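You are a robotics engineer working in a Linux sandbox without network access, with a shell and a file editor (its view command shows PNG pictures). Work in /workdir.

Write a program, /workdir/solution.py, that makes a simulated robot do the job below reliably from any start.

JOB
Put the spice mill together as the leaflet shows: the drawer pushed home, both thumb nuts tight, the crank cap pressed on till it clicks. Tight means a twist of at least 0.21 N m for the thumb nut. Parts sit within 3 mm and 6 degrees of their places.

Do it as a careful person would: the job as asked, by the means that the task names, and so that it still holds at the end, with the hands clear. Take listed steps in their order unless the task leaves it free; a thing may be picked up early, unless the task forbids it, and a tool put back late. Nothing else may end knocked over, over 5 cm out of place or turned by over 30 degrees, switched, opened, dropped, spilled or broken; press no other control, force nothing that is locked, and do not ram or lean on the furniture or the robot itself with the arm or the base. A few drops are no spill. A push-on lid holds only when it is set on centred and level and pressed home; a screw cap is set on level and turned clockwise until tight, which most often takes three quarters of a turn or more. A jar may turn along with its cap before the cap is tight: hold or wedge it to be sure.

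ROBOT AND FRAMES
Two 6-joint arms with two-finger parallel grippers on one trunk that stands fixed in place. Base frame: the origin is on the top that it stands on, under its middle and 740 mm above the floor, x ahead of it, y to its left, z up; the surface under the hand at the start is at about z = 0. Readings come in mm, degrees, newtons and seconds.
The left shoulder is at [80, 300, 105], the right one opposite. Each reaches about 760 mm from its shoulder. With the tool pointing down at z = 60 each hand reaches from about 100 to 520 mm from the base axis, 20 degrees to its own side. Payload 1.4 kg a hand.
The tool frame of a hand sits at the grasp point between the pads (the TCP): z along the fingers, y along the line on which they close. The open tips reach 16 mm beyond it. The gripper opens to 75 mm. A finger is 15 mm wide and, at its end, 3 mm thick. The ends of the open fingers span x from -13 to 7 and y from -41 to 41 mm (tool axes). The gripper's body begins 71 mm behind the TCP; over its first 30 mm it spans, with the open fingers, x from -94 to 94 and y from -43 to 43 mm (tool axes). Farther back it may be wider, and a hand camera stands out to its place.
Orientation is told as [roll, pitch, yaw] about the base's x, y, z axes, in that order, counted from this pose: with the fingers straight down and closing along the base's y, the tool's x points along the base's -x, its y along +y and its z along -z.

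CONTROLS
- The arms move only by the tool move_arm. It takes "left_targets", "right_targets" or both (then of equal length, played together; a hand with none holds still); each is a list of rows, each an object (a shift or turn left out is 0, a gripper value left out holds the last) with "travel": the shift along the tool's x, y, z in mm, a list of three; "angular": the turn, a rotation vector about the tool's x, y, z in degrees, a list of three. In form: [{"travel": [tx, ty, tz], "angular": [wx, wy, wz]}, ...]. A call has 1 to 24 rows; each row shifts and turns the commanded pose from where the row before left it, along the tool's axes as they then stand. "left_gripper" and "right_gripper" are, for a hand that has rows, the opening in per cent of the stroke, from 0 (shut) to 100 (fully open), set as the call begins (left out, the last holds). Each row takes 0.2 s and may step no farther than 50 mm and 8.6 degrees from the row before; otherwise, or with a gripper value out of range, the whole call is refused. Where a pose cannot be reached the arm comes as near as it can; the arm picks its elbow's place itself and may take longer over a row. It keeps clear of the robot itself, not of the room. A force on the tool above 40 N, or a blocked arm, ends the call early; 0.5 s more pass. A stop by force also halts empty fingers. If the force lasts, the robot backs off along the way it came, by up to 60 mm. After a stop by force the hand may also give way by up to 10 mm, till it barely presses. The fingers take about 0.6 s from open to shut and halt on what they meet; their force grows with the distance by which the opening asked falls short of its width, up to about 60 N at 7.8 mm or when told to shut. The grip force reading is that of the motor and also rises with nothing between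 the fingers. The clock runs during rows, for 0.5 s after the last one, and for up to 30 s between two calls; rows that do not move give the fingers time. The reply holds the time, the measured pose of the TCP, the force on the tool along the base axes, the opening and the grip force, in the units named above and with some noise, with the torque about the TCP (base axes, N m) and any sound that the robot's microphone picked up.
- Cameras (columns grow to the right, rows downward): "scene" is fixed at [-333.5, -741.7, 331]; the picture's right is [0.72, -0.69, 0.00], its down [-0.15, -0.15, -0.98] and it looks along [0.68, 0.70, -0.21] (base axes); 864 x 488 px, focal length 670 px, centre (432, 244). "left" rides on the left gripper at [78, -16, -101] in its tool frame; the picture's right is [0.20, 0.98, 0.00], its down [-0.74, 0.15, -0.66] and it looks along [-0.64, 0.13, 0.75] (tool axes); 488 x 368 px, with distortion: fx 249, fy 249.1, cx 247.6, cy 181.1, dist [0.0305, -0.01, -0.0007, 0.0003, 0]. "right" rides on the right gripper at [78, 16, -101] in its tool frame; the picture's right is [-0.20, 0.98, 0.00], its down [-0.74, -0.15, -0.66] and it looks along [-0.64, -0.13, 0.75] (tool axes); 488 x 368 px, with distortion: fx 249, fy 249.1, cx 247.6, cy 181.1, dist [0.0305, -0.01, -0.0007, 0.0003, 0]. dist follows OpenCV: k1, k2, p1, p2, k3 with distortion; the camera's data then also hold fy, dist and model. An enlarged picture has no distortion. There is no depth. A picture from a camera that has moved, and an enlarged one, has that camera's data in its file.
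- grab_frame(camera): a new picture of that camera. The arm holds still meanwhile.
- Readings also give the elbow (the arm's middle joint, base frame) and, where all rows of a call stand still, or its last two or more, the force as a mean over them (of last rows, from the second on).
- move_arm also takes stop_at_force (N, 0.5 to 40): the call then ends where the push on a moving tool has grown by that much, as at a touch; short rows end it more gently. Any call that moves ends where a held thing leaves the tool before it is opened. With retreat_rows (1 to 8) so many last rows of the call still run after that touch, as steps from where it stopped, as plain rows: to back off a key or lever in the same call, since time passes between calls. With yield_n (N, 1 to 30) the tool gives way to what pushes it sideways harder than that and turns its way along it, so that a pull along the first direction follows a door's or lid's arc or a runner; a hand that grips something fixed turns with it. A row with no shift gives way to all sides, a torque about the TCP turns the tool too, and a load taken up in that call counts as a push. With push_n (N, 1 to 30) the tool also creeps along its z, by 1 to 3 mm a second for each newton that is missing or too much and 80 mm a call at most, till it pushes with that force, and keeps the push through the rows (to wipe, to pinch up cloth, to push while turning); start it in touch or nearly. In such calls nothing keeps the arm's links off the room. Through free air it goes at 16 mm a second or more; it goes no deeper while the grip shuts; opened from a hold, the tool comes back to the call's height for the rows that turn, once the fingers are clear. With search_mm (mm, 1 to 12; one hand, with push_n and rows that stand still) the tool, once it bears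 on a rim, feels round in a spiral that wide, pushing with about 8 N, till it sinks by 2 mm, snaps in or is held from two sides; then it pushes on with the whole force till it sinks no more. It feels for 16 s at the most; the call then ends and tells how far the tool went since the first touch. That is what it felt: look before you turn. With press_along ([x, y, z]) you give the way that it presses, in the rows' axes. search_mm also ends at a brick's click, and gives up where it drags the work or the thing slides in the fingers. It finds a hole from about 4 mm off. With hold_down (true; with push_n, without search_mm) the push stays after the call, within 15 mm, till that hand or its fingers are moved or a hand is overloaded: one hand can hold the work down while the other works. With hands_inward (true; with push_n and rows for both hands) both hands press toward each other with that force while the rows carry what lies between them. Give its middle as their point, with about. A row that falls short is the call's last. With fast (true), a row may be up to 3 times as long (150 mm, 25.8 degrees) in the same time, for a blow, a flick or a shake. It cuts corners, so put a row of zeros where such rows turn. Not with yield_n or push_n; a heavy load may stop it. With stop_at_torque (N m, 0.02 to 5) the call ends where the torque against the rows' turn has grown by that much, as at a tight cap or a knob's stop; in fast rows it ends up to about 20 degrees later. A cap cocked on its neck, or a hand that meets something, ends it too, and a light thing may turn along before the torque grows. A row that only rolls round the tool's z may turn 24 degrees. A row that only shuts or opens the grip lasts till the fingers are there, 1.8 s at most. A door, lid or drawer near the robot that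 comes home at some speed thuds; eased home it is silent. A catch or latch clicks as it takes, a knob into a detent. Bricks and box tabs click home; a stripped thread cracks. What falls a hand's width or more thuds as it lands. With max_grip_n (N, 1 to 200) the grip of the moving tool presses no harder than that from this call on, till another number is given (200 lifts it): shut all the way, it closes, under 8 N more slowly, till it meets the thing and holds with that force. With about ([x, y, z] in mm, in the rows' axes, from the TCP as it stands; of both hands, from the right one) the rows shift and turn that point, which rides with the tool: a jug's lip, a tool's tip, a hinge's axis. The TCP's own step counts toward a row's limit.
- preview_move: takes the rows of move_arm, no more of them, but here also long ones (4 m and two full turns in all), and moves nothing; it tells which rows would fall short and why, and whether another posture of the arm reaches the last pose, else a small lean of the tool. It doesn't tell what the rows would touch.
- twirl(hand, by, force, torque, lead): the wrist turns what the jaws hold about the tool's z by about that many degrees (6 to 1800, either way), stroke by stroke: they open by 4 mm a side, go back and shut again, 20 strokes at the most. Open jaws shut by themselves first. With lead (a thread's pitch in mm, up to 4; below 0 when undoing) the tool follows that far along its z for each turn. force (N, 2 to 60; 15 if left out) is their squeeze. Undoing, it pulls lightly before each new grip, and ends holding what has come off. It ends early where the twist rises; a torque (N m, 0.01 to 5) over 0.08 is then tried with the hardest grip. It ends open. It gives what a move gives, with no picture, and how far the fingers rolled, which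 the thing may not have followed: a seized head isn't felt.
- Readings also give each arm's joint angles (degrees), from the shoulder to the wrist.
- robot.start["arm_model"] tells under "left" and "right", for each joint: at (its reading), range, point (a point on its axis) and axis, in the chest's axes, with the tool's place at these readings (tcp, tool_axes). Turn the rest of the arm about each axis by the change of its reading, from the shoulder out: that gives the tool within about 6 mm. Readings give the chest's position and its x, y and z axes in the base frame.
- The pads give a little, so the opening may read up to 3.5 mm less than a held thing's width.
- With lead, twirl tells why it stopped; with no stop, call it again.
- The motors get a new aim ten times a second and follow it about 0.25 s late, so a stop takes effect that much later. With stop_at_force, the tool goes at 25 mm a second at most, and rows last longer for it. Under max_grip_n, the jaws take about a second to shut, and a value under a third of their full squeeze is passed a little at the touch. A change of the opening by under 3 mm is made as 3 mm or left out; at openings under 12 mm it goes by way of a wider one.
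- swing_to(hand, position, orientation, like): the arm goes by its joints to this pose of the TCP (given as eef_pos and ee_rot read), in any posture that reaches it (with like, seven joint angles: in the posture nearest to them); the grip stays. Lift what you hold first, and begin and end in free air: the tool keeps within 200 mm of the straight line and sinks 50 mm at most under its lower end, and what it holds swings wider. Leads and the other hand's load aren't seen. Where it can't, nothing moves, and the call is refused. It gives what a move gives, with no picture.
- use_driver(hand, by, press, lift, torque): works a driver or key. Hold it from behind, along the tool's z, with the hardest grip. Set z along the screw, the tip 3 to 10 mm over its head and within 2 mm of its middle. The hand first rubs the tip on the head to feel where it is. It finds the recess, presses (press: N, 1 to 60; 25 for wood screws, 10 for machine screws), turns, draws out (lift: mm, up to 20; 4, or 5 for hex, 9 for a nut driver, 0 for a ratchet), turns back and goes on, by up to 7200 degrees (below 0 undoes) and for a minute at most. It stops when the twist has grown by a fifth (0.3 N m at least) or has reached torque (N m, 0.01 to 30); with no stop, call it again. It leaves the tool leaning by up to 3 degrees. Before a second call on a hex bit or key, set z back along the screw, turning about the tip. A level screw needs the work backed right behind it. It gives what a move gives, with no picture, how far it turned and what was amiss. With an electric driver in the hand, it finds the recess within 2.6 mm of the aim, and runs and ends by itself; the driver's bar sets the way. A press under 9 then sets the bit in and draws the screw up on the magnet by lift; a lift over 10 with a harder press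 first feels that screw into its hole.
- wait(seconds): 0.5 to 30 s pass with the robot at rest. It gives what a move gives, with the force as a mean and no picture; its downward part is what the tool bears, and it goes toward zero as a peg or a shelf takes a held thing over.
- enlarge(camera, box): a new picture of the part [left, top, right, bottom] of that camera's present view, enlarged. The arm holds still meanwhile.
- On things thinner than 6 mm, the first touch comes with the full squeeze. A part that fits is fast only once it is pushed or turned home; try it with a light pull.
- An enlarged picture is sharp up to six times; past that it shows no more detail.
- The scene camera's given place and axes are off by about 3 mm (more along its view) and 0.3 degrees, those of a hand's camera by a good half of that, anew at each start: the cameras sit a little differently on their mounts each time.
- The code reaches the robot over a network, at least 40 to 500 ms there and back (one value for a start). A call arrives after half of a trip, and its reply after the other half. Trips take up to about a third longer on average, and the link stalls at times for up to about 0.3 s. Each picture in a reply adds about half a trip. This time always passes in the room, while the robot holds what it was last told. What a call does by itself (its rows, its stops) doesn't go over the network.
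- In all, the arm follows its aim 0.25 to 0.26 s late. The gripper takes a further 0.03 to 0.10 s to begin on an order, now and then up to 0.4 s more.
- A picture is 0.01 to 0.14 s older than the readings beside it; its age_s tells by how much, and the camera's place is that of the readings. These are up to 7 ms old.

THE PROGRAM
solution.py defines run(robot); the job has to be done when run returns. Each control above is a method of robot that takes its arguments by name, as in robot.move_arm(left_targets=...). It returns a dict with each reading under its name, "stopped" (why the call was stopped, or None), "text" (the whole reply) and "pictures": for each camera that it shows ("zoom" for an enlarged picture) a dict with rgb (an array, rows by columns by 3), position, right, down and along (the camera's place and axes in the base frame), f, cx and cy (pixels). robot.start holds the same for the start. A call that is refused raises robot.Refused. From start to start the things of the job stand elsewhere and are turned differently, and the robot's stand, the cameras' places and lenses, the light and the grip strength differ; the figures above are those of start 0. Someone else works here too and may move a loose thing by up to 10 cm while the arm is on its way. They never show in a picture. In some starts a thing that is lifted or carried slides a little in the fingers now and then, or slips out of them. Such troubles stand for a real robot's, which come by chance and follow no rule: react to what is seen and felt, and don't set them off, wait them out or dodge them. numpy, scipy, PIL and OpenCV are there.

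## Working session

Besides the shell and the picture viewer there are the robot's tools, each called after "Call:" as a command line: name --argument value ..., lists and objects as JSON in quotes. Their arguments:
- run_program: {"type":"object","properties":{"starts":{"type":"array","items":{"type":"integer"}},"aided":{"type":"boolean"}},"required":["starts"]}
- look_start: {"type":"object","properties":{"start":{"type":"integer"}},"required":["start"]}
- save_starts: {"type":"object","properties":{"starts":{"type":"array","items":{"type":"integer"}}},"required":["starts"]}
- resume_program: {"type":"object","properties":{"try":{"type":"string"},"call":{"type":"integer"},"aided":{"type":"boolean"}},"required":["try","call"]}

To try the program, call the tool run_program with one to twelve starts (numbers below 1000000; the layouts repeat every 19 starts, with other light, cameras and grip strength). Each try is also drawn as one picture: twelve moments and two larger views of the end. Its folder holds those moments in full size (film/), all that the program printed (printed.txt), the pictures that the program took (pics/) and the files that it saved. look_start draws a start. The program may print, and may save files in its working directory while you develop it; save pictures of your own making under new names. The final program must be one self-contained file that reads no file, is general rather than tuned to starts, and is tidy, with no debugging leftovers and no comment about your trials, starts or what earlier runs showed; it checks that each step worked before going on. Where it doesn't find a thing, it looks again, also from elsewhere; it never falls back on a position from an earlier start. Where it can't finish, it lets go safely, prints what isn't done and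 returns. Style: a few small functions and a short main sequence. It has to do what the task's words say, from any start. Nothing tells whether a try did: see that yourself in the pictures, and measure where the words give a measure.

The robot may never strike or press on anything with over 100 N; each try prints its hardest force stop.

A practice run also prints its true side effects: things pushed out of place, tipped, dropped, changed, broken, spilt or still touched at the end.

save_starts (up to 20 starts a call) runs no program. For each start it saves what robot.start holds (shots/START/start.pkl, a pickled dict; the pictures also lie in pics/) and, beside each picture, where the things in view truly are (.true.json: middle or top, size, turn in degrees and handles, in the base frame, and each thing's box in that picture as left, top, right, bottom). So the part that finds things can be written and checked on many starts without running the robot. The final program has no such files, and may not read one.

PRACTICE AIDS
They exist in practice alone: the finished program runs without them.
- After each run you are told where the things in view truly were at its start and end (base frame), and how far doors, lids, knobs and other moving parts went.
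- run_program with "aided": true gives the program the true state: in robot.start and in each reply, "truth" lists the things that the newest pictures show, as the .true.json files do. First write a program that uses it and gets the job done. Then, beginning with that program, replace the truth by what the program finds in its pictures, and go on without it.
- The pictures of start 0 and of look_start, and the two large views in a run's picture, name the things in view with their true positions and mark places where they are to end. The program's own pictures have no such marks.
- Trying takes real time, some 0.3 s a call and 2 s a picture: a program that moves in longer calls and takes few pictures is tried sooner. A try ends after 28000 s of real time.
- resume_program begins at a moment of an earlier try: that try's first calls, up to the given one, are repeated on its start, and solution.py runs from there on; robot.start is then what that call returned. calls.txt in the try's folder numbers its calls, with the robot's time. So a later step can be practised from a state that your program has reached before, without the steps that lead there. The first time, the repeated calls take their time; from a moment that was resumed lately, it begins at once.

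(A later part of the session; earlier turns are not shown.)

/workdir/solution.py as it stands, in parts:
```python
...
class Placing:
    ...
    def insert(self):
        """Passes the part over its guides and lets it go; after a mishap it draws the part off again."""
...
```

```bash
cd /workdir; cat src/10_geometry.py src/50_cell.py
```

```text
"""Puts the spice mill together with two arms and their hand cameras.

The arms are calibrated on the mill body, the parts are found by fitting their models to picture
edges, and each part is then picked, measured in the hand, lined up, put in place and checked.
Units are mm and degrees; poses are 4 x 4 matrices in the base frame, often stacked in arrays.
"""
from collections import namedtuple
from contextlib import suppress
from copy import copy
from functools import cached_property
from itertools import islice, product

import cv2
import numpy as np
from numpy.lib.stride_tricks import sliding_window_view
from scipy.optimize import least_squares
from scipy.spatial import ConvexHull
from scipy.spatial.transform import Rotation

X, Y, Z = 0, 1, 2
UP = np.array([0.0, 0.0, 1.0])
RANDOM = np.random.default_rng(0)


class Trouble(Exception):
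    """An attempt did not work out; the step may be tried again."""


# ---------------------------------------------------------------- geometry

def shift(x=0.0, y=0.0, z=0.0):
    x, y, z = np.broadcast_arrays(x, y, z)
    pose = np.tile(np.eye(4), x.shape + (1, 1))
    pose[..., :3, 3] = np.stack([x, y, z], -1)
    return pose


def turn(axis, degrees):
    angle = np.radians(degrees)
    pose = np.tile(np.eye(4), np.shape(angle) + (1, 1))
    i, j = (axis + 1) % 3, (axis + 2) % 3
    pose[..., i, i] = pose[..., j, j] = np.cos(angle)
    pose[..., j, i], pose[..., i, j] = np.sin(angle), -np.sin(angle)
    return pose


def twist(motion, centre=(0, 0, 0)):
    """The pose that turns about centre by the rotation vector motion[3:] and shifts by motion[:3]."""
    pose = np.eye(4)
    pose[:3, :3] = Rotation.from_rotvec(motion[3:], degrees=True).as_matrix()
    pose[:3, 3] = np.add(motion[:3], centre) - pose[:3, :3] @ centre
    return pose


def untwist(pose):
    rotation = Rotation.from_matrix(pose[..., :3, :3]).as_rotvec(degrees=True)
    return np.concatenate([pose[..., :3, 3], rotation], -1)


def inverse(pose):
    out = np.array(pose)
    out[..., :3, :3] = np.swapaxes(pose[..., :3, :3], -1, -2)
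    out[..., :3, 3:] = -out[..., :3, :3] @ pose[..., :3, 3:]
    return out


def apply(pose, points):
    points = np.asarray(points, float)
    if points.ndim == 1:
        return pose[..., :3, :3] @ points + pose[..., :3, 3]
    return points @ np.swapaxes(pose[..., :3, :3], -1, -2) + pose[..., None, :3, 3]


def length(vectors):
    return np.linalg.norm(vectors, axis=-1)


def unit(vectors):
    return vectors / (length(vectors)[..., None] + 1e-12)


def angle_between(a, b):
    return np.degrees(np.arccos(np.clip((unit(a) * unit(b)).sum(-1), -1, 1)))


def swing(a, b, centre=(0, 0, 0)):
    """The least turn about centre that takes direction a to direction b."""
    return twist(np.r_[0, 0, 0, unit(np.cross(a, b) + 1e-9) * angle_between(a, b)], centre)


def combine(*stacks):
    """All products of one pose from each stack."""
    poses = np.eye(4)[None]
    for stack in stacks:
        poses = (poses[:, None] @ np.reshape(stack, (-1, 4, 4))[None]).reshape(-1, 4, 4)
    return poses


def box(x0, x1, y0, y1, z0, z1):
    return np.array([(x, y, z) for x in (x0, x1) for y in (y0, y1) for z in (z0, z1)], float)


def lathe(*profile, x=0.0, y=0.0):
    """Corners of a convex turned piece, from pairs of radius and height."""
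    angles = np.radians(np.arange(0, 360, 10))
    return np.concatenate([np.c_[x + r * np.cos(angles), y + r * np.sin(angles), np.full(36, z)]
                           for r, z in profile])


def cylinder(radius, z0, z1, x=0.0, y=0.0):
    return lathe((radius, z0), (radius, z1), x=x, y=y)


class Shape:
    """Convex pieces less convex bores, with points along the edges that a camera may see."""

    def __init__(self, pieces, bores=(), step=1.5):
        self.pieces = list(pieces)
        hulls = [ConvexHull(corners) for corners in [*pieces, *bores]]
        planes = [np.unique(hull.equations.round(6) + 0.0, axis=0) for hull in hulls]
        self.solids, self.bores = planes[:len(pieces)], planes[len(pieces):]
        corners = np.concatenate(self.pieces)
        self.low, self.high = corners.min(0), corners.max(0)
        self.middle, self.size = (self.low + self.high) / 2, length(self.high - self.low)
        rows = np.concatenate([self.edge_rows(hull, i >= len(pieces), step) for i, hull in enumerate(hulls)])
        rows = rows[abs(self.distance(rows[:, :3])) < 0.05]
        self.points, self.tangents, self.face_a, self.face_b = np.split(rows[:, :12], 4, axis=1)
        self.in_bore, self.sharp = rows[:, 12] > 0, (self.face_a * self.face_b).sum(1) < 0.85

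    @staticmethod
    def edge_rows(hull, is_bore, step):
        rows, normals = [], hull.equations[:, :3]
        for i, neighbours in enumerate(hull.neighbors):
            for corner, j in enumerate(neighbours):
                if i < j and normals[i] @ normals[j] < (0.85 if is_bore else 0.99999):
                    a, b = hull.points[np.delete(hull.simplices[i], corner)]
                    count = max(1, round(length(b - a) / step))
                    rest = np.r_[unit(b - a), normals[i], normals[j], is_bore]
                    along = (np.arange(count)[:, None] + 0.5) / count
                    rows.append(np.c_[a + (b - a) * along, np.tile(rest, (count, 1))])
        return np.concatenate(rows)

    def distance(self, points):
        def outside(planes):
            return (points @ planes[:, :3].T + planes[:, 3]).max(1)
        distance = np.min([outside(planes) for planes in self.solids], 0)
        for planes in self.bores:
            distance = np.maximum(distance, -outside(planes))
        return distance

    def hides(self, eye, points, grow=-0.12):
        """Which of the points the shape hides from the eye."""
        def span(planes, grow):
            rate = (points - eye) @ planes[:, :3].T + 1e-12
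            meet = -(planes[:, :3] @ eye + planes[:, 3] - grow) / rate
            return np.where(rate < 0, meet, 0).max(1).clip(0), np.where(rate > 0, meet, 1).min(1).clip(None, 1)
        gaps = [span(planes, -grow) for planes in self.bores]
        hidden = np.zeros(len(points), bool)
        for planes in self.solids:
            enter, leave = span(planes, grow)
            for gap_start, gap_end in gaps + gaps:
                enter = np.where((gap_start <= enter) & (gap_end > enter), gap_end, enter)
            hidden |= enter < leave
        return hidden

    def outline(self, eye, most=700):
        """Indices of the edge points that show as lines from the eye."""
        front_a, front_b = (((eye - self.points) * face).sum(1) > 0 for face in (self.face_a, self.face_b))
        index = np.flatnonzero(self.in_bore | (front_a != front_b) | (self.sharp & front_a))
        index = index[np.linspace(0, len(index) - 1, min(most, len(index))).astype(int)]
        return index[~self.hides(eye, self.points[index])]

    @cached_property
    def core(self):
        """Points spread through the inside."""
        points = RANDOM.uniform(self.low, self.high, (4000, 3))
        return points[self.distance(points) < -1][:60]

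    def cloud(self, spacing):
        """Points spread over the edges, for collision tests."""
        return self.points[np.unique((self.points / spacing).round(), axis=0, return_index=True)[1]]


class Body:
    """A shape at a pose."""

    def __init__(self, shape, pose):
        self.shape, self.pose = shape, pose

    @property
    def middle(self):
        return apply(self.pose, self.shape.middle)

    def distance(self, points, within=60.0):
        """Distance of the points from the body, exact only when it is less than within."""
        local = apply(inverse(self.pose), points)
        distance = np.maximum(self.shape.low - local, local - self.shape.high).max(-1)
        near = distance < within
        if near.any():
            distance[near] = self.shape.distance(local[near])
        return distance

    def hides(self, eye, points, grow=-0.12):
        back = inverse(self.pose)
        rays = unit(points - eye)
        near = length(np.cross(self.middle - eye, rays)) < self.shape.size / 2 + abs(grow)
        if near.any():
            near[near] = self.shape.hides(apply(back, eye), apply(back, points[near]), grow)
        return near


# ---------------------------------------------------------------- keeping clear

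def finger_spheres():
    rows = []
    for z in (14.9, 11, 7, 2, -4, -11, -20, -30, -42):
        radius, back = max(1.5, 0.62 * np.interp(z, FINGER_Z, FINGER_THICK)), np.interp(z, FINGER_Z, FINGER_BACK)
        count = int((6 - back) / max(3.5, 1.6 * radius)) + 1
        rows += [(x, radius, z, radius) for x in np.linspace(6 - 0.7 * radius, back + 0.9 * radius, count)]
    return np.array(rows)


FINGER_SPHERES = finger_spheres()
HAND_SPHERES = np.array([
    *FINGER_SPHERES, *(FINGER_SPHERES * (1, -1, 1, 1)),
    *((x, y, -63.5, 6.5) for x in np.linspace(-91, 2, 9) for y in np.linspace(-39, 39, 8)),
    *((x, y, -82, 19) for x in np.linspace(-80, -9, 4) for y in (-28, 0, 28)),
    *((-44, 0, z, 37) for z in (-105, -130, -155, -180)), (-85, 0, -100, 24)])
JAW_SIDES = np.r_[np.repeat((0.5, -0.5), len(FINGER_SPHERES)), np.zeros(len(HAND_SPHERES) - 2 * len(FINGER_SPHERES))]


def hand_spheres(arm, gaps, cargo):
    """Centres in the tool frame, for each gap, and radii that cover the hand, its camera and its cargo."""
    camera = apply(arm.mount, (0, 0, -10))
    centres = HAND_SPHERES[:, :3] + np.multiply.outer(np.outer(gaps, JAW_SIDES), (0, 1, 0))
    rest = np.r_[np.linspace((-16, 0, -121), camera, 8), cargo]
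    return (np.concatenate([centres, np.broadcast_to(rest, (len(gaps), *rest.shape))], 1),
            np.r_[HAND_SPHERES[:, 3], [11] * 7, 23, np.full(len(cargo), 4.0)])


def link_spheres(links):
    """Centres and radii that cover base, upper arm, forearm and wrist."""
    shoulder, elbow, wrist, flange, _ = links
    spots = [(shoulder, (-20, 0, -60), 50), (shoulder, (0, 0, 0), 50),
             *((elbow, (0, 0, z), 40) for z in (-220, -176, -132, -88, -44)), (elbow, (0, 0, 0), 50),
             *((wrist, (x, 0, z), 38) for x, z in ((-52, -215), (-44, -175), (-33, -130), (-22, -85), (-11, -42))),
             (wrist, (0, 0, 0), 45), (flange, (-66, 0, 0), 46)]
    return np.stack([apply(frame, spot) for frame, spot, _ in spots], -2), np.array([r for *_, r in spots], float)


def clearance(arm, joints, gaps, bodies, cargo=np.zeros((0, 3)), enough=12.0):
    """The room, up to enough mm, that the arm has at each row of joints; negative on a collision."""
    room = np.full(len(joints), -99.0)
    within = leeway(joints) >= 0
    if not within.any():
        return room
    links = arm.links(joints[within])
    centres, radii = hand_spheres(arm, np.broadcast_to(gaps, len(joints))[within], cargo)
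    hand, (limbs, limb_radii) = apply(links[-1], centres), link_spheres(links)
    coarse = (radii > 15) | (np.arange(len(radii)) % 9 == 0)
    least = (length(hand[:, coarse, None] - limbs[:, None, :10]) - radii[coarse, None] - limb_radii[:10]).min((1, 2)) - 9
    points, radii = np.concatenate([hand, limbs[:, 4:]], 1), np.r_[radii, limb_radii[4:] + 5]
    least = np.minimum(least, (points[..., 2] - radii).min(1))
    for body in bodies:
        near = (least > -3) & (body.distance(links[-1][:, :3, 3], 0) < 450)
        if near.any():
            least[near] = np.minimum(least[near], (body.distance(points[near], radii + enough) - radii).min(1))
    room[within] = least.clip(None, enough)
    return room


def detours(start, goal, is_free):
    """Lists of waypoints to try between two rows of joint angles, the plainest first."""
    yield []
    mix = RANDOM.random((300, 1))
    vias = start * mix + goal * (1 - mix) + RANDOM.normal(size=(300, 6)) * 14 - (0, 14, 6, 0, 0, 0)
    vias = vias[is_free(vias)]
    vias = vias[np.argsort(abs(vias - start).max(1) + abs(vias - goal).max(1))]
    up, down = (end - (0, 12, 4, 4, 0, 0) for end in (start, goal))
    tucked = [np.r_[end[0], REST[1:4], end[4:]] for end in (start, goal)]
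    yield from [*([via] for via in vias[:30:2]), [up, down], tucked, [up, *tucked, down]]
    yield from [*([up, via, down] for via in vias[:30]), *([via] for via in vias[30::3])]


class Cell:
    """Both arms and all that is known to stand round them."""

    def __init__(self, robot):
        left, right = self.arms = [Arm(robot, name) for name in ("left", "right")]
        left.partner, right.partner = right, left
        self.mill, self.backdrop, self.unseen = Body(MILL, None), Body(BACKDROP, None), Body(UNSEEN, np.eye(4))
        self.boards = [Body(BURR_BOARD, None), Body(PARTS_BOARD, None)]
        self.parts = parts_list()

    def part(self, name):
        return next(part for part in self.parts if part.name == name)

    def holder(self, part):
        return next((arm for arm in self.arms if arm.load is part), None)

    def occluders(self, *without):
        return [body for body in (self.mill, *self.boards, *self.parts) if body.pose is not None and body not in without]

    def things(self, *without):
        keep_out = [body for body in (self.backdrop, self.unseen, Body(STAND, np.eye(4))) if body.pose is not None]
        maybe_on = [Body(part.shape, self.mill.pose @ part.seat) for part in self.parts if part.pose is None and part.mishaps]
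        return self.occluders(*without) + keep_out + maybe_on

    def around(self, arm, *without):
        """All that this arm may run into."""
        return self.things(arm.load, *without) + arm.partner.bodies(arm.partner.joints)

    def when_alone(self, arm, *without):
        """All that this arm may run into once the other one is parked."""
        return self.things(*without) + arm.partner.bodies(arm.partner.rest)[:2]

    @property
    def built(self):
        return [self.mill, *(part for part in self.parts if part.placed)]

    def ground(self, points):
        """The height of the table, a board, a rest on it, or the mill's deck or base under each point."""
        height = np.zeros(points.shape[:-1])
        for body in (body for body in (*self.boards, self.mill) if body.pose is not None):
            local = apply(inverse(body.pose), points)[..., :2]
            for low, high in ((piece.min(0), piece.max(0)) for piece in body.shape.pieces if len(piece) == 8):
                height = np.maximum(height, high[Z] * ((local > low[:2] + 2) & (local < high[:2] - 2)).all(-1))
        return height

    def move_mill(self, motion):
        for body in self.built:
            body.pose = motion @ body.pose

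    def route(self, arm, goal, margins=(11, 7, 4, 2)):
        """Waypoints from the arm's aim to the goal that keep clear of everything by one of the margins."""
        bodies = self.around(arm)
        cargo = apply(arm.in_hand, arm.load.shape.cloud(6)) if arm.load else np.zeros((0, 3))

        def room(joints):
            return clearance(arm, joints, arm.gap, bodies, cargo)

        def is_clear(margin, *waypoints):
            path = np.concatenate([np.linspace(a, b, int(abs(b - a).max() / 2) + 2)
                                   for a, b in zip(waypoints, waypoints[1:])])
            tools = frames(path)[-1][:, :3, 3]
            needed = (ends[:, None] - 1 + length(tools - tools[[0, -1], None]) / 7).min(0).clip(None, margin)
            return all((room(path[k::4]) >= needed[k::4]).all() for k in range(min(4, len(path))))

        start = arm.goal.clip(*LIMITS.T)
        ends = room(np.array([start, goal])).clip(None, 5)
        for margin in margins:
            for waypoints in detours(start, goal, lambda vias: room(vias) > margin):
                if is_clear(margin, start, *waypoints, goal):
                    return [*waypoints, goal]
        raise Trouble(f"the {arm.name} arm finds no clear way")

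    def travel(self, arm, goal):
        arm.glide(*self.route(arm, goal), pace=0.8 if arm.load else 1.0)

    def park(self, arm):
        if abs(arm.rest - arm.goal).max() > 1:
            self.travel(arm, arm.rest)

    def viewpoints(self, arm, target, distances, count=16000):
        """Joint angles and camera places that have the target in the free part of the picture, and their faults.

        It counts as a fault if the target lies far aside in the picture or is farther off than the distances.
        """
        spread = RANDOM.uniform(-1, 1, (7, count))
        tools = turn(Z, 180 * spread[0]) @ turn(Y, 80 * abs(spread[1])) @ DOWN @ turn(Z, 180 * spread[2])
        sight = unit(np.c_[0.6 * spread[3] * abs(spread[3]), -0.38 + 0.1 * spread[4], np.ones(count)])
        spots = apply(arm.mount, sight * np.interp(spread[5], (-1, 0.5, 1), (*distances, 1.5 * distances[1]))[:, None])
        tools[:, :3, 3] = target - (tools[:, :3, :3] @ spots[..., None])[..., 0]
        joints, faults = arm.solve(tools), 2 * (abs(sight[:, X]) - 0.2).clip(0) + 2 * (spread[5] - 0.5).clip(0)
        within = leeway(joints) > 3
        return joints[within], (tools[within] @ arm.mount)[:, :3, 3], faults[within]

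    def look_from(self, arm, target, distances, merit, spare=10.0, keep_off=(), subject=None):
        """Takes the arm to the clear viewpoint that has the most merit(directions to the eye)."""
        joints, eyes, faults = self.viewpoints(arm, target, distances)
        order = np.argsort(abs(joints - arm.goal).max(1) / 250 + faults - merit(unit(eyes - target)))
        bodies, margin = self.around(arm), 11
        for batch in np.array_split(order, len(order) // 40 + 1):
            for i in batch[clearance(arm, joints[batch], arm.gap, [*bodies, *keep_off], enough=spare + 1) > spare]:
                if not any(body.hides(eyes[i], target[None], 3.0)[0] and body.distance(target[None])[0] > 5
                           for body in bodies + arm.bodies(joints[i])[:3] if body is not subject):
                    try:
                        route = self.route(arm, joints[i], [margin])
                    except Trouble:
                        margin -= 1
                        break
                    return arm.glide(*route)
            if margin < 2:
                break
        raise Trouble(f"the {arm.name} arm finds no place to look from")

    def overlook(self, target, merit):
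        """Takes the nearer arm to where it sees the target from afar, and gives that arm."""
        arm = self.arms[int(target[Y] < 0)]
        self.park(arm.partner)
        self.look_from(arm, target, (310, 420), merit, spare=20)
        return arm
```

```bash
cd /workdir; cat src/60_calibrate.py src/65_survey.py
```

```text
# ---------------------------------------------------------------- calibration

def rise(arm):
    """Lifts the hand straight up, tilting it as far as the wrist needs, and shuts the fingers."""
    path = [arm.solve(shift(z=h) @ twist((0, 0, 0, *(-0.3 * h * frames(arm.aim)[0][:3, 1])), arm.tool[:3, 3]) @ arm.tool)
            for h in np.linspace(25, 125, 5)]
    with suppress(Trouble):
        arm.play(path)
    arm.reset_aim()
    arm.grip(0)


def level_grid(height, low, high, step):
    """Points on a level plane, as an array of rows along x and columns along y."""
    x, y = np.meshgrid(*(np.arange(a, b, step) for a, b in zip(low, high)), indexing="ij")
    return np.dstack([x, y, np.full(x.shape, height)])


def set_level(view, pose, height):
    """The level pose on the table whose face at this height lies on the same line of sight as that of pose."""
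    ray = apply(pose, height * UP) - view.eye
    x, y, _ = view.eye + ray * (height - view.eye[Z]) / ray[Z]
    return shift(x, y) @ turn(Z, np.degrees(np.arctan2(pose[1, 0], pose[0, 0])))


def sight_mill(cell, view, pose, reach):
    """Fits the mill, as far as it is built, in one view from a rough pose. Gives the score and the fitted pose."""
    def bodies(pose):
        return [Body(MILL, pose), *(Body(part.shape, pose @ inverse(cell.mill.pose) @ part.pose) for part in cell.built[1:])]
    rolls = [twist(np.r_[0, 0, 0, roll * unit(apply(pose, MILL.middle) - view.eye)], view.eye) for roll in (0, -2.5, 2.5, -5, 5)]
    starts = [(*slide(view, bodies(roll @ pose), reach), roll) for roll in rolls[:1 if reach < 20 else 5]]
    _, slid, roll = max(starts, key=lambda start: start[0])
    pose = slid @ roll @ pose
    fit = Fit([view], bodies(pose), apply(pose, MILL.middle), (15, 4), 5)
    return fit.score, fit.motion @ pose


def mill_guesses(view):
    """Poses of the mill body under the largest green patches of the view."""
    points = level_grid(DECK, (150, -450), (560, 450), 4)
    colours = cv2.remap(view.rgb, np.float32(view.project(points)), None, cv2.INTER_LINEAR)
    red, green, blue = np.moveaxis(colours + 4.0, -1, 0)
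    share = cv2.blur(((green > 1.17 * red) & (green > 0.85 * blue) & (blue > 0.9 * red)) * 1.0, (35, 31))
    for _ in range(3):
        best = np.unravel_index(share.argmax(), share.shape)
        if share[best] < 0.3:
            return
        plateau = (share > 0.93 * share[best]) & (length(points - points[best]) < 90)
        share[length(points - points[best]) < 90] = 0
        yield shift(*points[plateau].mean(0)[:2] - MILL.middle[:2])


def find_mill(cell):
    """Looks along the table for the mill body, and again at it if it is partly hidden. Gives its pose."""
    spots = [(370, 0), (370, -170), (370, 170), (320, -80), (320, 80), (420, -20), (370, -280), (370, 280)]
    for _ in range(len(spots)):
        view = cell.overlook(np.array([*spots.pop(0), DECK]), lambda way: way[:, Z]).picture()
        fits = (sight_mill(cell, view, guess @ turn(Z, yaw), 24) for guess in mill_guesses(view) for yaw in (0, -15, 15, -30, 30))
        pose = next((pose for score, pose in fits if score > 0.43), None)
        if pose is not None and view.sees(apply(pose, MILL.points)).mean() > 0.8:
            return set_level(view, pose, DECK)
        if pose is not None:
            spots.insert(0, pose[:2, 3] - (20, 0))
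    raise Trouble("the mill body is not to be seen")


def calibrate(cell, arm, wanted=8):
    """Learns the arm's errors from views of the mill body out of many directions."""
    middle, ways = apply(cell.mill.pose, (-10, 0, 80)), []

    def novelty(way):
        return np.min([angle_between(way, old) / 40 for old in ways] + [1 + way[:, 2]], 0)

    for _ in range(2 * wanted):
        known = len(arm.sightings) > 1
        cell.look_from(arm, middle, (230, 330) if known else (290, 380), novelty, spare=12 if known else 25)
        view = arm.picture(middle, 105 if known else 135)
        ways.append(unit(view.eye - middle))
        score, pose = sight_mill(cell, view, cell.mill.pose, 14 if known else 44)
        if score > 0.45:
            arm.sightings.append((arm.joints, cell.mill.pose @ inverse(pose) @ view.pose))
            arm.learn()
        if len(arm.sightings) == wanted:
            return
    raise Trouble(f"the {arm.name} arm could not be calibrated")


def square_up(cell):
    """Moves the mill's pose, and all that is measured from it, till the arms' feet are where they belong."""
    for _ in range(3):
        left, right = (arm.foot[:3, 3] + arm.errors[:3] for arm in cell.arms)
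        x, y, _ = (left + right) / 2
        motion = shift(60) @ turn(Z, np.degrees(np.arctan2(*(left - right)[:2]))) @ shift(-x, -y)
        cell.mill.pose = cell.backdrop.pose = motion @ cell.mill.pose
        for arm in cell.arms:
            arm.sightings = [(joints, motion @ camera) for joints, camera in arm.sightings]
            arm.learn()


def prepare(cell, tries=3):
    """Finds the mill body and calibrates both arms on it."""
    for arm in cell.arms:
        arm.errors, arm.sightings, arm.mount = np.zeros(18), [], arm.given_mount
    try:
        cell.mill.pose = cell.backdrop.pose = find_mill(cell)
        for arm in cell.arms:
            cell.park(arm.partner)
            calibrate(cell, arm)
    except Trouble:
        if tries == 1:
            raise
        return prepare(cell, tries - 1)
    square_up(cell)


# ---------------------------------------------------------------- finding the parts

# Ranges of log(red / green), log(blue / green) and log(green / that of the bright surroundings).
PAINTS = {"hopper": ((0.3, 1.1), (-1.8, -0.25), (-3, 1)), "drawer": ((0.1, 0.55), (-0.8, -0.1), (-3, -0.35)),
          "ring": ((0.5, 2), (-0.4, 0.3), (-3, 1)), "cap": ((0.5, 2), (-0.4, 0.3), (-3, 1)),
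          "nut": ((-0.05, 0.45), (-3, -0.55), (-3, 2)), "bush": ((-0.05, 0.45), (-3, -0.55), (-3, 2)),
          "crank": ((-0.3, 0.6), (-0.8, 0.3), (-4, -0.55)), "pillar": ((-0.3, 0.15), (-0.25, 0.3), (-4, -0.7)),
          "burr": ((-0.3, 0.06), (-0.12, 0.3), (-2, 0)), "shaft": ((-0.25, 0.2), (-0.3, 0.3), (-1.4, 2)),
          "bridge": ((-0.25, 0.08), (-0.13, 0.3), (-0.7, 2)), "spacer": ((-0.2, 0.1), (-0.2, 0.2), (-0.75, 2))}
CREAM, OAK = ((-0.12, 0.08), (-0.21, 0.03), (-0.6, 0.5)), ((0.08, 0.3), (-0.5, -0.18), (-1, 0.5))
WORK_LOW, WORK_HIGH = np.array([115.0, -720.0]), np.array([545.0, 720.0])


class Survey:
    """A whole picture, in which the boards and the parts are sought within reach of a spot, if need be also on the mill."""

    def __init__(self, cell, arm, spot, reach, on_mill):
        self.cell, self.arm, self.view = cell, arm, arm.picture()
        view = self.view
        rays = view.rays(np.dstack(np.meshgrid(*map(np.arange, view.size))))
        low, high = (view.eye + rays * ((height - view.eye[Z]) / rays[..., Z:].clip(None, -0.01)) for height in (BOARD_TOP, DECK))
        self.points = np.where(cell.ground(high)[..., None] >= DECK, high, low)
        self.near = ((self.points[..., :2] > WORK_LOW) & (self.points[..., :2] < WORK_HIGH)).all(-1) & (length(self.points - spot) < reach)
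        self.free = np.uint8(view.rgb.any(-1))
        for body in [*view.blockers, *cell.occluders(*cell.boards, on_mill and cell.mill)]:
            self.cover(body.pose, body.shape.pieces)
        red, green, blue = np.moveaxis(np.log(cv2.GaussianBlur(view.rgb, (0, 0), 0.8) + 3.0), -1, 0)
        self.tones = np.dstack([red - green, blue - green, green - np.percentile(np.r_[green[self.near * self.free > 0], 0], 80)])

    def cover(self, pose, pieces):
        """Leaves the pixels of these pieces out of the search."""
        for corners in pieces:
            outline = cv2.convexHull(np.int32(self.view.project(apply(pose, corners)).clip(-9999, 9999)))
            cv2.fillConvexPoly(self.free, outline, 0)
            cv2.polylines(self.free, [outline], True, 0, 4)

    def painted(self, paint):
        low, high = np.transpose(paint)
        return np.float32(((self.tones > low) & (self.tones < high)).all(-1) * self.free)

    def find_board(self, board, spot):
        view, points = self.view, level_grid(BOARD_TOP, spot[:2] - 240, spot[:2] + 240, 4)
        evidence = cv2.remap(self.painted(CREAM) - self.painted(OAK), np.float32(view.project(points)), None, cv2.INTER_LINEAR)
        share = cv2.blur(evidence, (60, 72), borderType=cv2.BORDER_CONSTANT)
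        poses = shift(*points[share >= share.max() - 0.003].mean(0)[:2]) @ turn(Z, np.arange(-12, 13, 2))
        slides = [slide(view, [Body(board.shape, pose)], 16) for pose in poses]
        best = np.argmax([score for score, _ in slides])
        body = Body(board.shape, slides[best][1] @ poses[best])
        fit = Fit([view], [body], body.middle, (6, 1), 5)
        note("board", share.max(), fit.score, views=[view], part=body, fit=fit)
        if share.max() > 0.5 and fit.score > 0.3:
            board.pose = set_level(view, fit.motion @ body.pose, BOARD_TOP)

    def candidates(self, part):
        """Points where there are corners or curves amid the part's colour."""
        busy = np.array([cv2.blur(edges * self.free, (19, 19)) for edges in self.view.edge_maps[:, MARGIN:-MARGIN, MARGIN:-MARGIN]])
        promise = np.minimum(busy[:4], busy[4:]).max(0) * cv2.blur(self.painted(PAINTS[part.name]), (13, 13)) * self.near
        for _ in range(5):
            point = self.points.reshape(-1, 3)[promise.argmax()]
            if promise.max() > 0.008:
                yield point
            promise[length(self.points - point) < part.shape.size / 2 + 5] = 0

    def guesses(self, part, point):
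        """A score and a pose near the point for each way that the part may lie."""
        view, shape, paint = self.view, part.shape, with_margin([self.painted(PAINTS[part.name])])
        reach, ray = min(view.pixels(0.4 * shape.size + 8, point), MARGIN), point - view.eye
        for attitude in attitudes(part):
            middle = apply(attitude, shape.core).mean(0)
            pose = shift(*point + ray / ray[Z] * (middle[Z] - apply(attitude, shape.points)[:, Z].min() - 2) - middle) @ attitude
            pixels, across = view.lines(shape, pose, shape.outline(apply(inverse(pose), view.eye), 170))
            apart = np.unique((pixels / 2.5).round() @ (1, 9999), return_index=True)[1]
            scores = view.match(pixels[apart], across[apart], reach) * (0.4 + 0.6 * sweep(paint, 0, view.project(apply(pose, shape.core)), reach))
            yield (scores.max() - 0.15) * len(apart) ** 0.5, view.best_turn(scores, pixels.mean(0)) @ pose

    def fit_each(self, part, close, poses, middle):
        """Fits the part in the close-up from those of the poses that are near the middle. Gives poses and scores."""
        cell, shape = self.cell, part.shape
        poses = [fitted(cell, [close], part, grounded(cell, shape, pose, close.eye), (4, 12), 3)
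                 for pose in poses if length(apply(pose, shape.middle) - middle) < 0.4 * shape.size]
        return poses, np.array([support(cell, close, part, pose) for pose in poses])

    def matches(self, part):
        """For the likeliest places, the score of the part's best fit, the close-up and the poses that fit it."""
        cell, shape = self.cell, part.shape
        options = [sorted(self.guesses(part, point), key=lambda guess: -guess[0])[:10] for point in self.candidates(part)]
        options, tried = sorted(options, key=lambda guesses: -guesses[0][0]), []
        for guesses in options:
            poses = [grounded(cell, shape, pose, self.view.eye) for _, pose in guesses]
            middle = apply(poses[0], shape.middle)
            if guesses[0][0] < max(2.2, 0.8 * options[0][0][0]) or any(length(middle - old) < 12 for old in tried):
                continue
            tried.append(middle)
            close = self.arm.picture(middle, 0.5 * shape.size + 8)
            poses, scores = self.fit_each(part, close, [plumb(shape, poses[0]), *poses], middle)
            if scores.max() < 0.45 and len(part.spins) > 2 and shape.size < 60:
                lying = combine(shift(*middle), turn(Z, np.arange(0, 360, 20)), turn(Y, 90), shift(*-shape.middle))
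                poses, scores = self.fit_each(part, close, [*(poses[k] for k in np.argsort(-scores)[:4]), *lying], middle)
            pose = poses[scores.argmax()]
            note("match", part.name, guesses[0][0], scores.max(), scores.argmax(), close.sees(apply(pose, shape.core)).mean(), sunk(self.cell, shape, pose), apply(pose, shape.middle), angle_between(pose[:3, Z], UP), views=[close], part=part, pose=pose)
            if scores.max() > 0.3 and close.sees(apply(pose, shape.core), cell.built).mean() > 0.65:
                yield scores.max(), close, [poses[k] for k in np.argsort(-scores)[:6]]

    def find_parts(self, parts):
        """Gives each part that has a match its pose, and lists the parts with their close-ups and poses."""
        for part in sorted(parts, key=lambda part: list(PAINTS).index(part.name)):
            for board in self.cell.boards:
                if part.shape is SPACER and board.pose is not None:  # sockets and rests look much like the spacer
                    self.cover(board.pose, board.shape.pieces[1:])
            _, close, poses = max(self.matches(part), key=lambda match: match[0], default=[None] * 3)
            if close:
                part.pose = poses[0]
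                self.cover(part.pose, part.shape.pieces)
                yield part, close, poses


def fitted(cell, views, part, pose, spread, doubt):
    """The pose at which a fit of the part ends that begins at this pose."""
    return Fit(views, [Body(part.shape, pose)], apply(pose, part.shape.middle), spread, doubt, cell.occluders(part)).motion @ pose


def support(cell, view, part, pose):
    """How well the picture bears out the part, and the quarter of it that matches least."""
    shape = part.shape
    index = view.edges(shape, pose, cell.occluders(part))
    if len(index) < 20:
        return 0.0
    pixels, across = view.lines(shape, pose, index)
    targets, strength = view.snap(pixels, across, 2)
    scores = strength * np.exp(-0.5 * (length(targets - pixels) / 1.5) ** 2)
    return np.sqrt(scores.mean() * min(chunk.mean() for axis in pixels.T for chunk in np.array_split(scores[axis.argsort()], 4)))


def backing(cell, views, part, pose, summary=np.mean):
    """The mean, or another summary, of the support in those views that show the part."""
    return summary([score for view in views if (score := support(cell, view, part, pose))] or 0)


def ear_yaw(cell, views, part, pose, farthest):
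    """How far a burr is turned from this pose, going by its ears, which count for little in a fit; 0 for other parts."""
    if part.shape is not BURR:
        return 0.0
    yaws, scores = np.arange(-farthest, farthest, 1.5), 0
    for view in views:
        centred = fitted(cell, [view], part, pose, (2, 0.01), 1.5)
        others, reach = [*cell.occluders(part), Body(BURR_DRUM, centred)], view.pixels(0.8, pose[:3, 3]) + 1
        scores += np.array([slide(view, [Body(EARS, centred @ turn(Z, yaw))], reach, others)[0] for yaw in yaws])
    note("ears", yaws[scores.argmax()], scores.max(), scores[len(yaws) // 2], np.sort(scores[abs(yaws - yaws[scores.argmax()]) > 7])[-1])
    return yaws[(scores + 0.04 * (abs(yaws) < 4)).argmax()]


def sunk(cell, shape, pose):
    """How deep the shape lies in the table, a board or the rests on it."""
    points = apply(pose, shape.points)
    return (cell.ground(points) - points[:, Z]).max()


def grounded(cell, shape, pose, eye):
    """The pose, moved along the line of sight till the shape rests on the ground."""
    ray = apply(pose, shape.middle) - eye
    return shift(*ray / ray[Z] * sunk(cell, shape, pose)) @ pose


def crossing(cell, part, pose, views, lean):
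    """Fits the part where the lines of sight of two views cross. Gives the score, the pose and the lines' gap."""
    first_eye, views = views[0].eye, [copy(view) for view in views]
    for reach in (14, 2):
        middle, spots = apply(pose, part.shape.middle), []
        for view in views:
            slid = slide(view, [Body(part.shape, pose)], view.pixels(reach, middle), cell.occluders(part))[1] @ pose
            spots.append(apply(fitted(cell, [view], part, slid, (1, 0.01), 0.7), part.shape.middle))
        rays = spots - np.array([view.eye for view in views])
        spots += rays * np.linalg.lstsq(rays.T * (1, -1), spots[1] - spots[0], rcond=None)[0][:, None]
        for view, spot in zip(views, spots):
            view.pose = shift(*spots.mean(0) - spot) @ view.pose
        pose = fitted(cell, views, part, shift(*spots.mean(0) - middle) @ pose, (3, 3, 3, lean, lean, 10), 2)
    return min(support(cell, view, part, pose) for view in views), pose, 2 * length(views[0].eye - first_eye)


def plumb(shape, pose):
    """The pose, turned about the shape's middle till its axis is upright or upside down."""
    return swing(pose[:3, Z], UP * np.sign(pose[Z, Z]), apply(pose, shape.middle)) @ pose


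def confirm(cell, arm, part, first, poses):
    """Looks at a match from another side. Gives the part's pose, resting on the ground, if it is there."""
    way = unit(first.eye - part.middle)
    try:
        cell.look_from(arm, part.middle, (200, 420), lambda ways: np.minimum(angle_between(ways, way) / 50, 1) + ways[:, Z], subject=part)
    except Trouble:
        return None
    return weigh(cell, part, [first, arm.picture(part.middle, 0.5 * part.shape.size + 16)], poses)


def weigh(cell, part, views, poses):
    """The pose, resting on the ground, that two views bear out best; None if they do not agree on one."""
    shape = part.shape
    poses = [pose for k, pose in enumerate(poses) if all(
        length(untwist(inverse(old) @ pose)[3:5 + (len(part.spins) < 3)]) > 6 for old in poses[:k])]
    fits = [crossing(cell, part, plumb(shape, poses[0]), views, 0.01), *(crossing(cell, part, pose, views, 10) for pose in poses)]
    score, pose, gap = max(fits, key=lambda fit: fit[0] + 0.04 * (fit is fits[0]) - abs(sunk(cell, shape, fit[1])) / 100)
    note("confirm", part.name, len(poses), score, gap, sunk(cell, shape, pose), apply(pose, shape.middle), angle_between(pose[:3, Z], UP), views=views, part=part, pose=pose)
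    if level := abs(pose[Z, Z]) > np.cos(np.radians(4)):
        pose = plumb(shape, pose)
    depth = sunk(cell, shape, pose)
    if score > 0.3 and gap < 7 and -12 < depth < 7:
        return shift(z=depth * (depth > (-9 if level else -5))) @ pose @ turn(Z, ear_yaw(cell, views, part, pose, 90))


def search(cell, parts, spot, board=None):
    """Looks round a spot, from one place after another, till it has found the parts and the board."""
    points = level_grid(BOARD_TOP, WORK_LOW + 60, WORK_HIGH - 60, 20).reshape(-1, 3)
    interest, ways = np.exp(-length(points - spot) / 150), [-UP]
    for look in range(12):
        target = points[interest.argmax()]
        interest[length(points - target) < 30] *= 0.5
        target = target.clip((260, -600, 0), (480, 600, 99))
        try:
            arm = cell.overlook(target, lambda way: way[:, Z] + np.min([angle_between(way, old) for old in ways], 0).clip(0, 25) / 80)
        except Trouble:
            continue
        survey = Survey(cell, arm, spot, 290 + 20 * look, parts[0].mishaps > 0)
        pixels = survey.view.project(points)
        interest[survey.view.sees(points, cell.occluders(*cell.boards)) & survey.view.holds(pixels, 40)] *= 0.3
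        ways.append(unit(survey.view.eye - target))
        note("look", look, target, ways[-1] * 10)
        if board and board.pose is None:
            survey.find_board(board, spot)
            if board.pose is None:
                continue
        for part, close, poses in list(survey.find_parts(part for part in parts if part.pose is None)):
            part.pose = confirm(cell, arm, part, close, poses)
        if all(part.pose is not None for part in parts):
            return
    raise Trouble("not to be found: " + ", ".join(part.name for part in parts if part.pose is None))


def survey_table(cell):
    """Finds the boards on either side of the mill and the parts that go with them."""
    for board, parts, side in zip(cell.boards, (cell.parts[:5], cell.parts[5:]), (1, -1)):
        for part in parts:
            part.whereabouts = apply(cell.mill.pose, (-30, 300 * side, BOARD_TOP))
        with suppress(Trouble):  # what is missing is sought again when its turn comes
            search(cell, parts, parts[0].whereabouts, board)
    cell.unseen.pose = None
```

```bash
cd /workdir; cat src/70_plan.py
```

```text
# ---------------------------------------------------------------- planning

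BACK, LIFT, HOVER = shift(z=-45), shift(z=[22, 45]), 18.0
Grips = namedtuple("Grips", "arm grasps widths ratings")
Pick = namedtuple("Pick", "rating arm tool grasp width")


def rate(arm, stations, bodies, spare=0.0):
    """How comfortably the arm takes each candidate through the stations (tool poses, gaps); -inf if not."""
    room, margin = np.full((2, len(stations[0][0])), 99.0)
    for tools, _ in stations:
        margin = np.minimum(margin, leeway(arm.solve(tools)) - 2)
    for tools, gaps in stations:
        alive = np.minimum(room, margin) > spare
        room[alive] = np.minimum(room[alive], clearance(arm, arm.solve(tools[alive]), gaps[alive], bodies, enough=4))
    stretch = length(stations[0][0][:, :3, 3] - arm.foot[:3, 3]) / 150
    ratings = 3 * np.sqrt(abs(room - spare)) + margin.clip(0, 15) / 5 - stretch
    return np.where(np.minimum(room, margin) > spare, ratings, -np.inf)


def opened(widths, slack):
    return np.minimum(widths + slack, STROKE)


def all_grips(cell, part):
    """Every grasp of the part for each arm; after a mishap, other ones are favoured."""
    ratings = part.merits + RANDOM.normal(0, min(part.mishaps, 2), len(part.merits))
    return [Grips(arm, part.grasps, part.widths, ratings) for arm in cell.arms]


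def one_grip(arm, grasp, width):
    return Grips(arm, grasp[None], np.array([width]), np.zeros(1))


def rerated(grips, ratings):
    """Those of the grips that are any good with these ratings added."""
    good = np.isfinite(grips.ratings + ratings)
    return Grips(grips.arm, grips.grasps[good], grips.widths[good], (grips.ratings + ratings)[good])


def rate_picks(cell, part, grips, carry=LIFT, giver=()):
    """The rating and the best tool pose of each grasp, for taking the part through the motions of carry.

    giver holds the bodies of the other arm if that is holding the part out.
    """
    arm, turns = grips.arm, part.spins
    if part.name in REVERSIBLE and not part.placed and part.pose[Z, Z] < 0.9:
        turns = combine([np.eye(4), twist((0, 0, 0, 180, 0, 0), part.shape.middle)], turns)
    tools, widths = combine(part.pose, turns, grips.grasps), np.tile(grips.widths, len(turns))
    gaps = opened(widths, part.slack)
    stations = [(tools, gaps + 2), (tools, widths + 4), (tools @ shift(z=-20), gaps + 4), (tools @ BACK, gaps + 10)]
    ratings = rate(arm, stations, [*giver, *cell.when_alone(arm)])
    good = np.isfinite(ratings)
    carried = rate(arm, [(motion @ tools[good], widths[good] + 6) for motion in carry], cell.when_alone(arm, part))
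    eyes = (tools[good] @ shift(z=-15) @ arm.mount)[:, :3, 3]
    hidden = np.any([body.hides(part.middle, eyes, 3) for body in cell.occluders(part)], 0)
    ratings[good] = np.minimum(ratings[good], carried) - 4 * hidden
    ratings, tools = ratings.reshape(len(turns), len(grips.grasps)), tools.reshape(len(turns), len(grips.grasps), 4, 4)
    return ratings.max(0), tools[ratings.argmax(0), np.arange(len(grips.grasps))]


def best_pick(cell, part, choices, carry=LIFT, giver=()):
    """The best way to take the part with one of these sets of grips; None if there is none."""
    picks = [Pick(rating + merit, grips.arm, tool, grasp, width) for grips in choices
             for rating, tool, grasp, width, merit in zip(*rate_picks(cell, part, grips, carry, giver), *grips[1:])]
    return max((pick for pick in picks if np.isfinite(pick.rating)), key=lambda pick: pick.rating, default=None)


def on_way(cell, part, distance):
    """The pose of the part so far before its seat."""
    return cell.mill.pose @ part.seat @ shift(*np.multiply.outer(part.way, distance))


def way_in(cell, part, drop):
    """Poses of the part from where its approach begins to where it is let go."""
    first = part.gates[0][0] + HOVER
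    return on_way(cell, part, np.linspace(first, drop, int((first - drop) / 30) + 2))


def rate_placings(cell, part, grips, spare=0.0):
    """The rating of each grasp for putting the part on, with the best spin of the part and the best drop."""
    widths, ratings = np.tile(grips.widths, len(part.spins)), []
    for drop in part.stops:
        way = [combine(pose, part.spins, grips.grasps) for pose in way_in(cell, part, drop)]
        stations = [(way[-1], opened(widths, 10)), *((tools, widths) for tools in way), (way[-1] @ BACK, opened(widths, 10))]
        ratings.append(rate(grips.arm, stations, cell.when_alone(grips.arm, part), spare) - drop / 8)
    ratings = np.reshape(ratings, (len(part.stops) * len(part.spins), len(grips.grasps)))
    drop, spin = np.divmod(ratings.argmax(0), len(part.spins))
    return ratings.max(0), part.spins[spin], part.stops[drop]


def placeable(cell, part, choices):
    return [rerated(grips, rate_placings(cell, part, grips)[0]) for grips in choices]


def resting_poses(cell, part):
    """Poses in which the part would lie still on a free and level spot."""
    low, high = np.add.outer((-390, 390), cell.mill.pose[Y, 3])
    draws = np.random.default_rng(part.mishaps).uniform((190, low, 0), (450, high, 360), (400, 3))
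    cloud, things = part.shape.cloud(6), cell.things(part)
    for k, (x, y, yaw) in enumerate(draws):
        pose = shift(x, y) @ turn(Z, yaw) @ turn(Y, part.rests[k % len(part.rests)]) @ shift(*-part.shape.middle)
        points = apply(pose, cloud)
        heights = cell.ground(points + 12 * unit((points - (x, y, 0)) * (1, 1, 0)))
        rise = heights[0] - points[:, Z].min()
        if np.ptp(heights) == 0 and all(body.distance(points + (rise + 7) * UP).min() > (6 if body in cell.boards else 20) for body in things):
            yield shift(z=rise) @ pose


def stopovers(cell, part, holds, wishes):
    """Pairs of picks: one of the holds that sets the part down, and one of the wishes that takes it up again."""
    for part.pose in resting_poses(cell, part):
        give = best_pick(cell, part, holds)
        yield give, give and best_pick(cell, part, wishes)


def handovers(cell, part, holds, wishes):
    """Pairs of picks: one of the holds that offers the part in the air, and one of the other arm's wishes."""
    draws = RANDOM.uniform((220, -150, 180, 0, 20, 0), (420, 150, 340, 360, 120, 360), (4000, 6)).T
    for tool in shift(*draws[:3]) @ turn(Z, draws[3]) @ turn(Y, draws[4]) @ DOWN @ turn(Z, draws[5]):
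        for (arm, grasps, widths, ratings), wished in product(holds, wishes):
            joints = arm.solve(tool)
            if arm is not wished.arm and len(grasps) and len(wished.grasps) and leeway(joints) > 8:
                k, bodies = RANDOM.integers(len(grasps)), cell.when_alone(arm, part)
                part.pose = tool @ inverse(grasps[k])
                if clearance(arm, joints[None], STROKE, bodies, apply(inverse(grasps[k]), part.shape.cloud(6)), 30)[0] > 25:
                    yield (Pick(ratings[k], arm, tool, grasps[k], widths[k]),
                           best_pick(cell, part, [wished], [np.eye(4)], arm.bodies(joints, widths[k] + 4)))


def best_relay(cell, part, relays, holds, wishes):
    """The best of the first pairs of picks that the relays give; None if there are none."""
    start = part.pose
    pairs = list(islice((pair for pair in relays(cell, part, holds, wishes) if all(pair)), 8))
    part.pose = start
    return max(pairs, key=lambda pair: pair[0].rating + pair[1].rating, default=None)


def plan_pick(cell, part):
    """A pick that lets the part be put on, or else one from which a better grasp can be got."""
    wishes = None
    for part.slack in SLACKS:
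        holds = [rerated(grips, rate_picks(cell, part, grips)[0]) for grips in all_grips(cell, part)]
        if pick := best_pick(cell, part, placeable(cell, part, holds)):
            return pick
        wishes = wishes or placeable(cell, part, all_grips(cell, part))
        for relays in (stopovers, handovers) if any(len(grips.grasps) for grips in holds) else ():
            if pair := best_relay(cell, part, relays, holds, wishes):
                return best_pick(cell, part, [one_grip(pair[0].arm, pair[0].grasp, pair[0].width)])
    raise Trouble(f"there is no way to get the {part.name} into a grasp that puts it on")
```

```bash
cd /workdir; python3 - <<'E'
import sys; sys.path.insert(0,'dev')
from ed import *
import inspect,ed
print(inspect.getsource(ed))
E
awk 'length>130{print FILENAME":"FNR": "$0}' solution.py; grep -n "SHAFT_TOP\|ROD_TOP\|ROD_Y" src/*.py | cut -c1-120
```

```text
def sub(f,a,b,n=1):
    f='/workdir/src/'+f.replace('.py','')+'.py' if '/' not in f else f
    s=open(f).read(); assert s.count(a)>=1,(f,a); assert n!=1 or s.count(a)==1,(f,a,s.count(a)); open(f,'w').write(s.replace(a,b))
def between(f,a,b,new):
    "replaces from a up to (not including) b; b=None: to the end"
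    f='/workdir/src/'+f.replace('.py','')+'.py' if '/' not in f else f
    s=open(f).read(); assert s.count(a)==1,(f,a,s.count(a)); i=s.index(a); j=len(s) if b is None else s.index(b,i+1); open(f,'w').write(s[:i]+new+s[j:])

solution.py:442:     return scores.max(), view.best_turn(cv2.GaussianBlur(scores, (0, 0), 0.3 + reach / 15) - penalty - penalty[:, None], pixels.mean(0))
solution.py:754:         Part("shaft", SHAFT, 1.1, 24, [pinches(8, 40, 90), pinches(6.5, 117, 131, merit=-9)], (0, 0, 67), [(14, "bush")], rests=(96.6,)),
solution.py:765:              [*(pinches(width, 0, 8, shift(y=y) @ turn(Z, yaw), y / 20) for width, y in ((22, 0), (14, -32)) for yaw in (90, 270)),
solution.py:1101:         self.near = ((self.points[..., :2] > WORK_LOW) & (self.points[..., :2] < WORK_HIGH)).all(-1) & (length(self.points - spot) < reach)
solution.py:1133:         busy = np.array([cv2.blur(edges * self.free, (19, 19)) for edges in self.view.edge_maps[:, MARGIN:-MARGIN, MARGIN:-MARGIN]])
solution.py:1150:             scores = view.match(pixels[apart], across[apart], reach) * (0.4 + 0.6 * sweep(paint, 0, view.project(apply(pose, shape.core)), reach))
solution.py:1264:         cell.look_from(arm, part.middle, (200, 420), lambda ways: np.minimum(angle_between(ways, way) / 50, 1) + ways[:, Z], subject=part)
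solution.py:1293:             arm = cell.overlook(target, lambda way: way[:, Z] + np.min([angle_between(way, old) for old in ways], 0).clip(0, 25) / 80)
solution.py:1426:         if np.ptp(heights) == 0 and all(body.distance(points + (rise + 7) * UP).min() > (6 if body in cell.boards else 20) for body in things):
solution.py:1484:         pose = fitted(cell, views, part, shift(*apply(slid, start.middle) - start.middle) @ start.pose, spread, 2 * len(views) - 0.5)
solution.py:1748:                 self.arm.line(*(self.tool(deep, 2.2 * np.sin((2 * t + hop, 3 * t)), 4 * np.sin(t)) for t in np.arange(0, 6.3, 0.35)))
solution.py:1797:     pose = max((fitted(cell, views, part, pose, (1.5, 1.5), 2) for pose in poses), key=lambda pose: backing(cell, views, part, pose))
src/20_models.py:5:ROD_Y, ROD_TOP, SHAFT_TOP, DECK, BOARD_TOP = 48.0, 175.0, 199.0, 72.0, 12.0
src/20_models.py:6:RODS = (ROD_Y, -ROD_Y)
src/20_models.py:25:     box(-50.75, -36.6, -35.2, 35.2, 71, DECK + 0.04), *(cylinder(2.75, DECK, ROD_TOP - 0.3, y=y) fo
```

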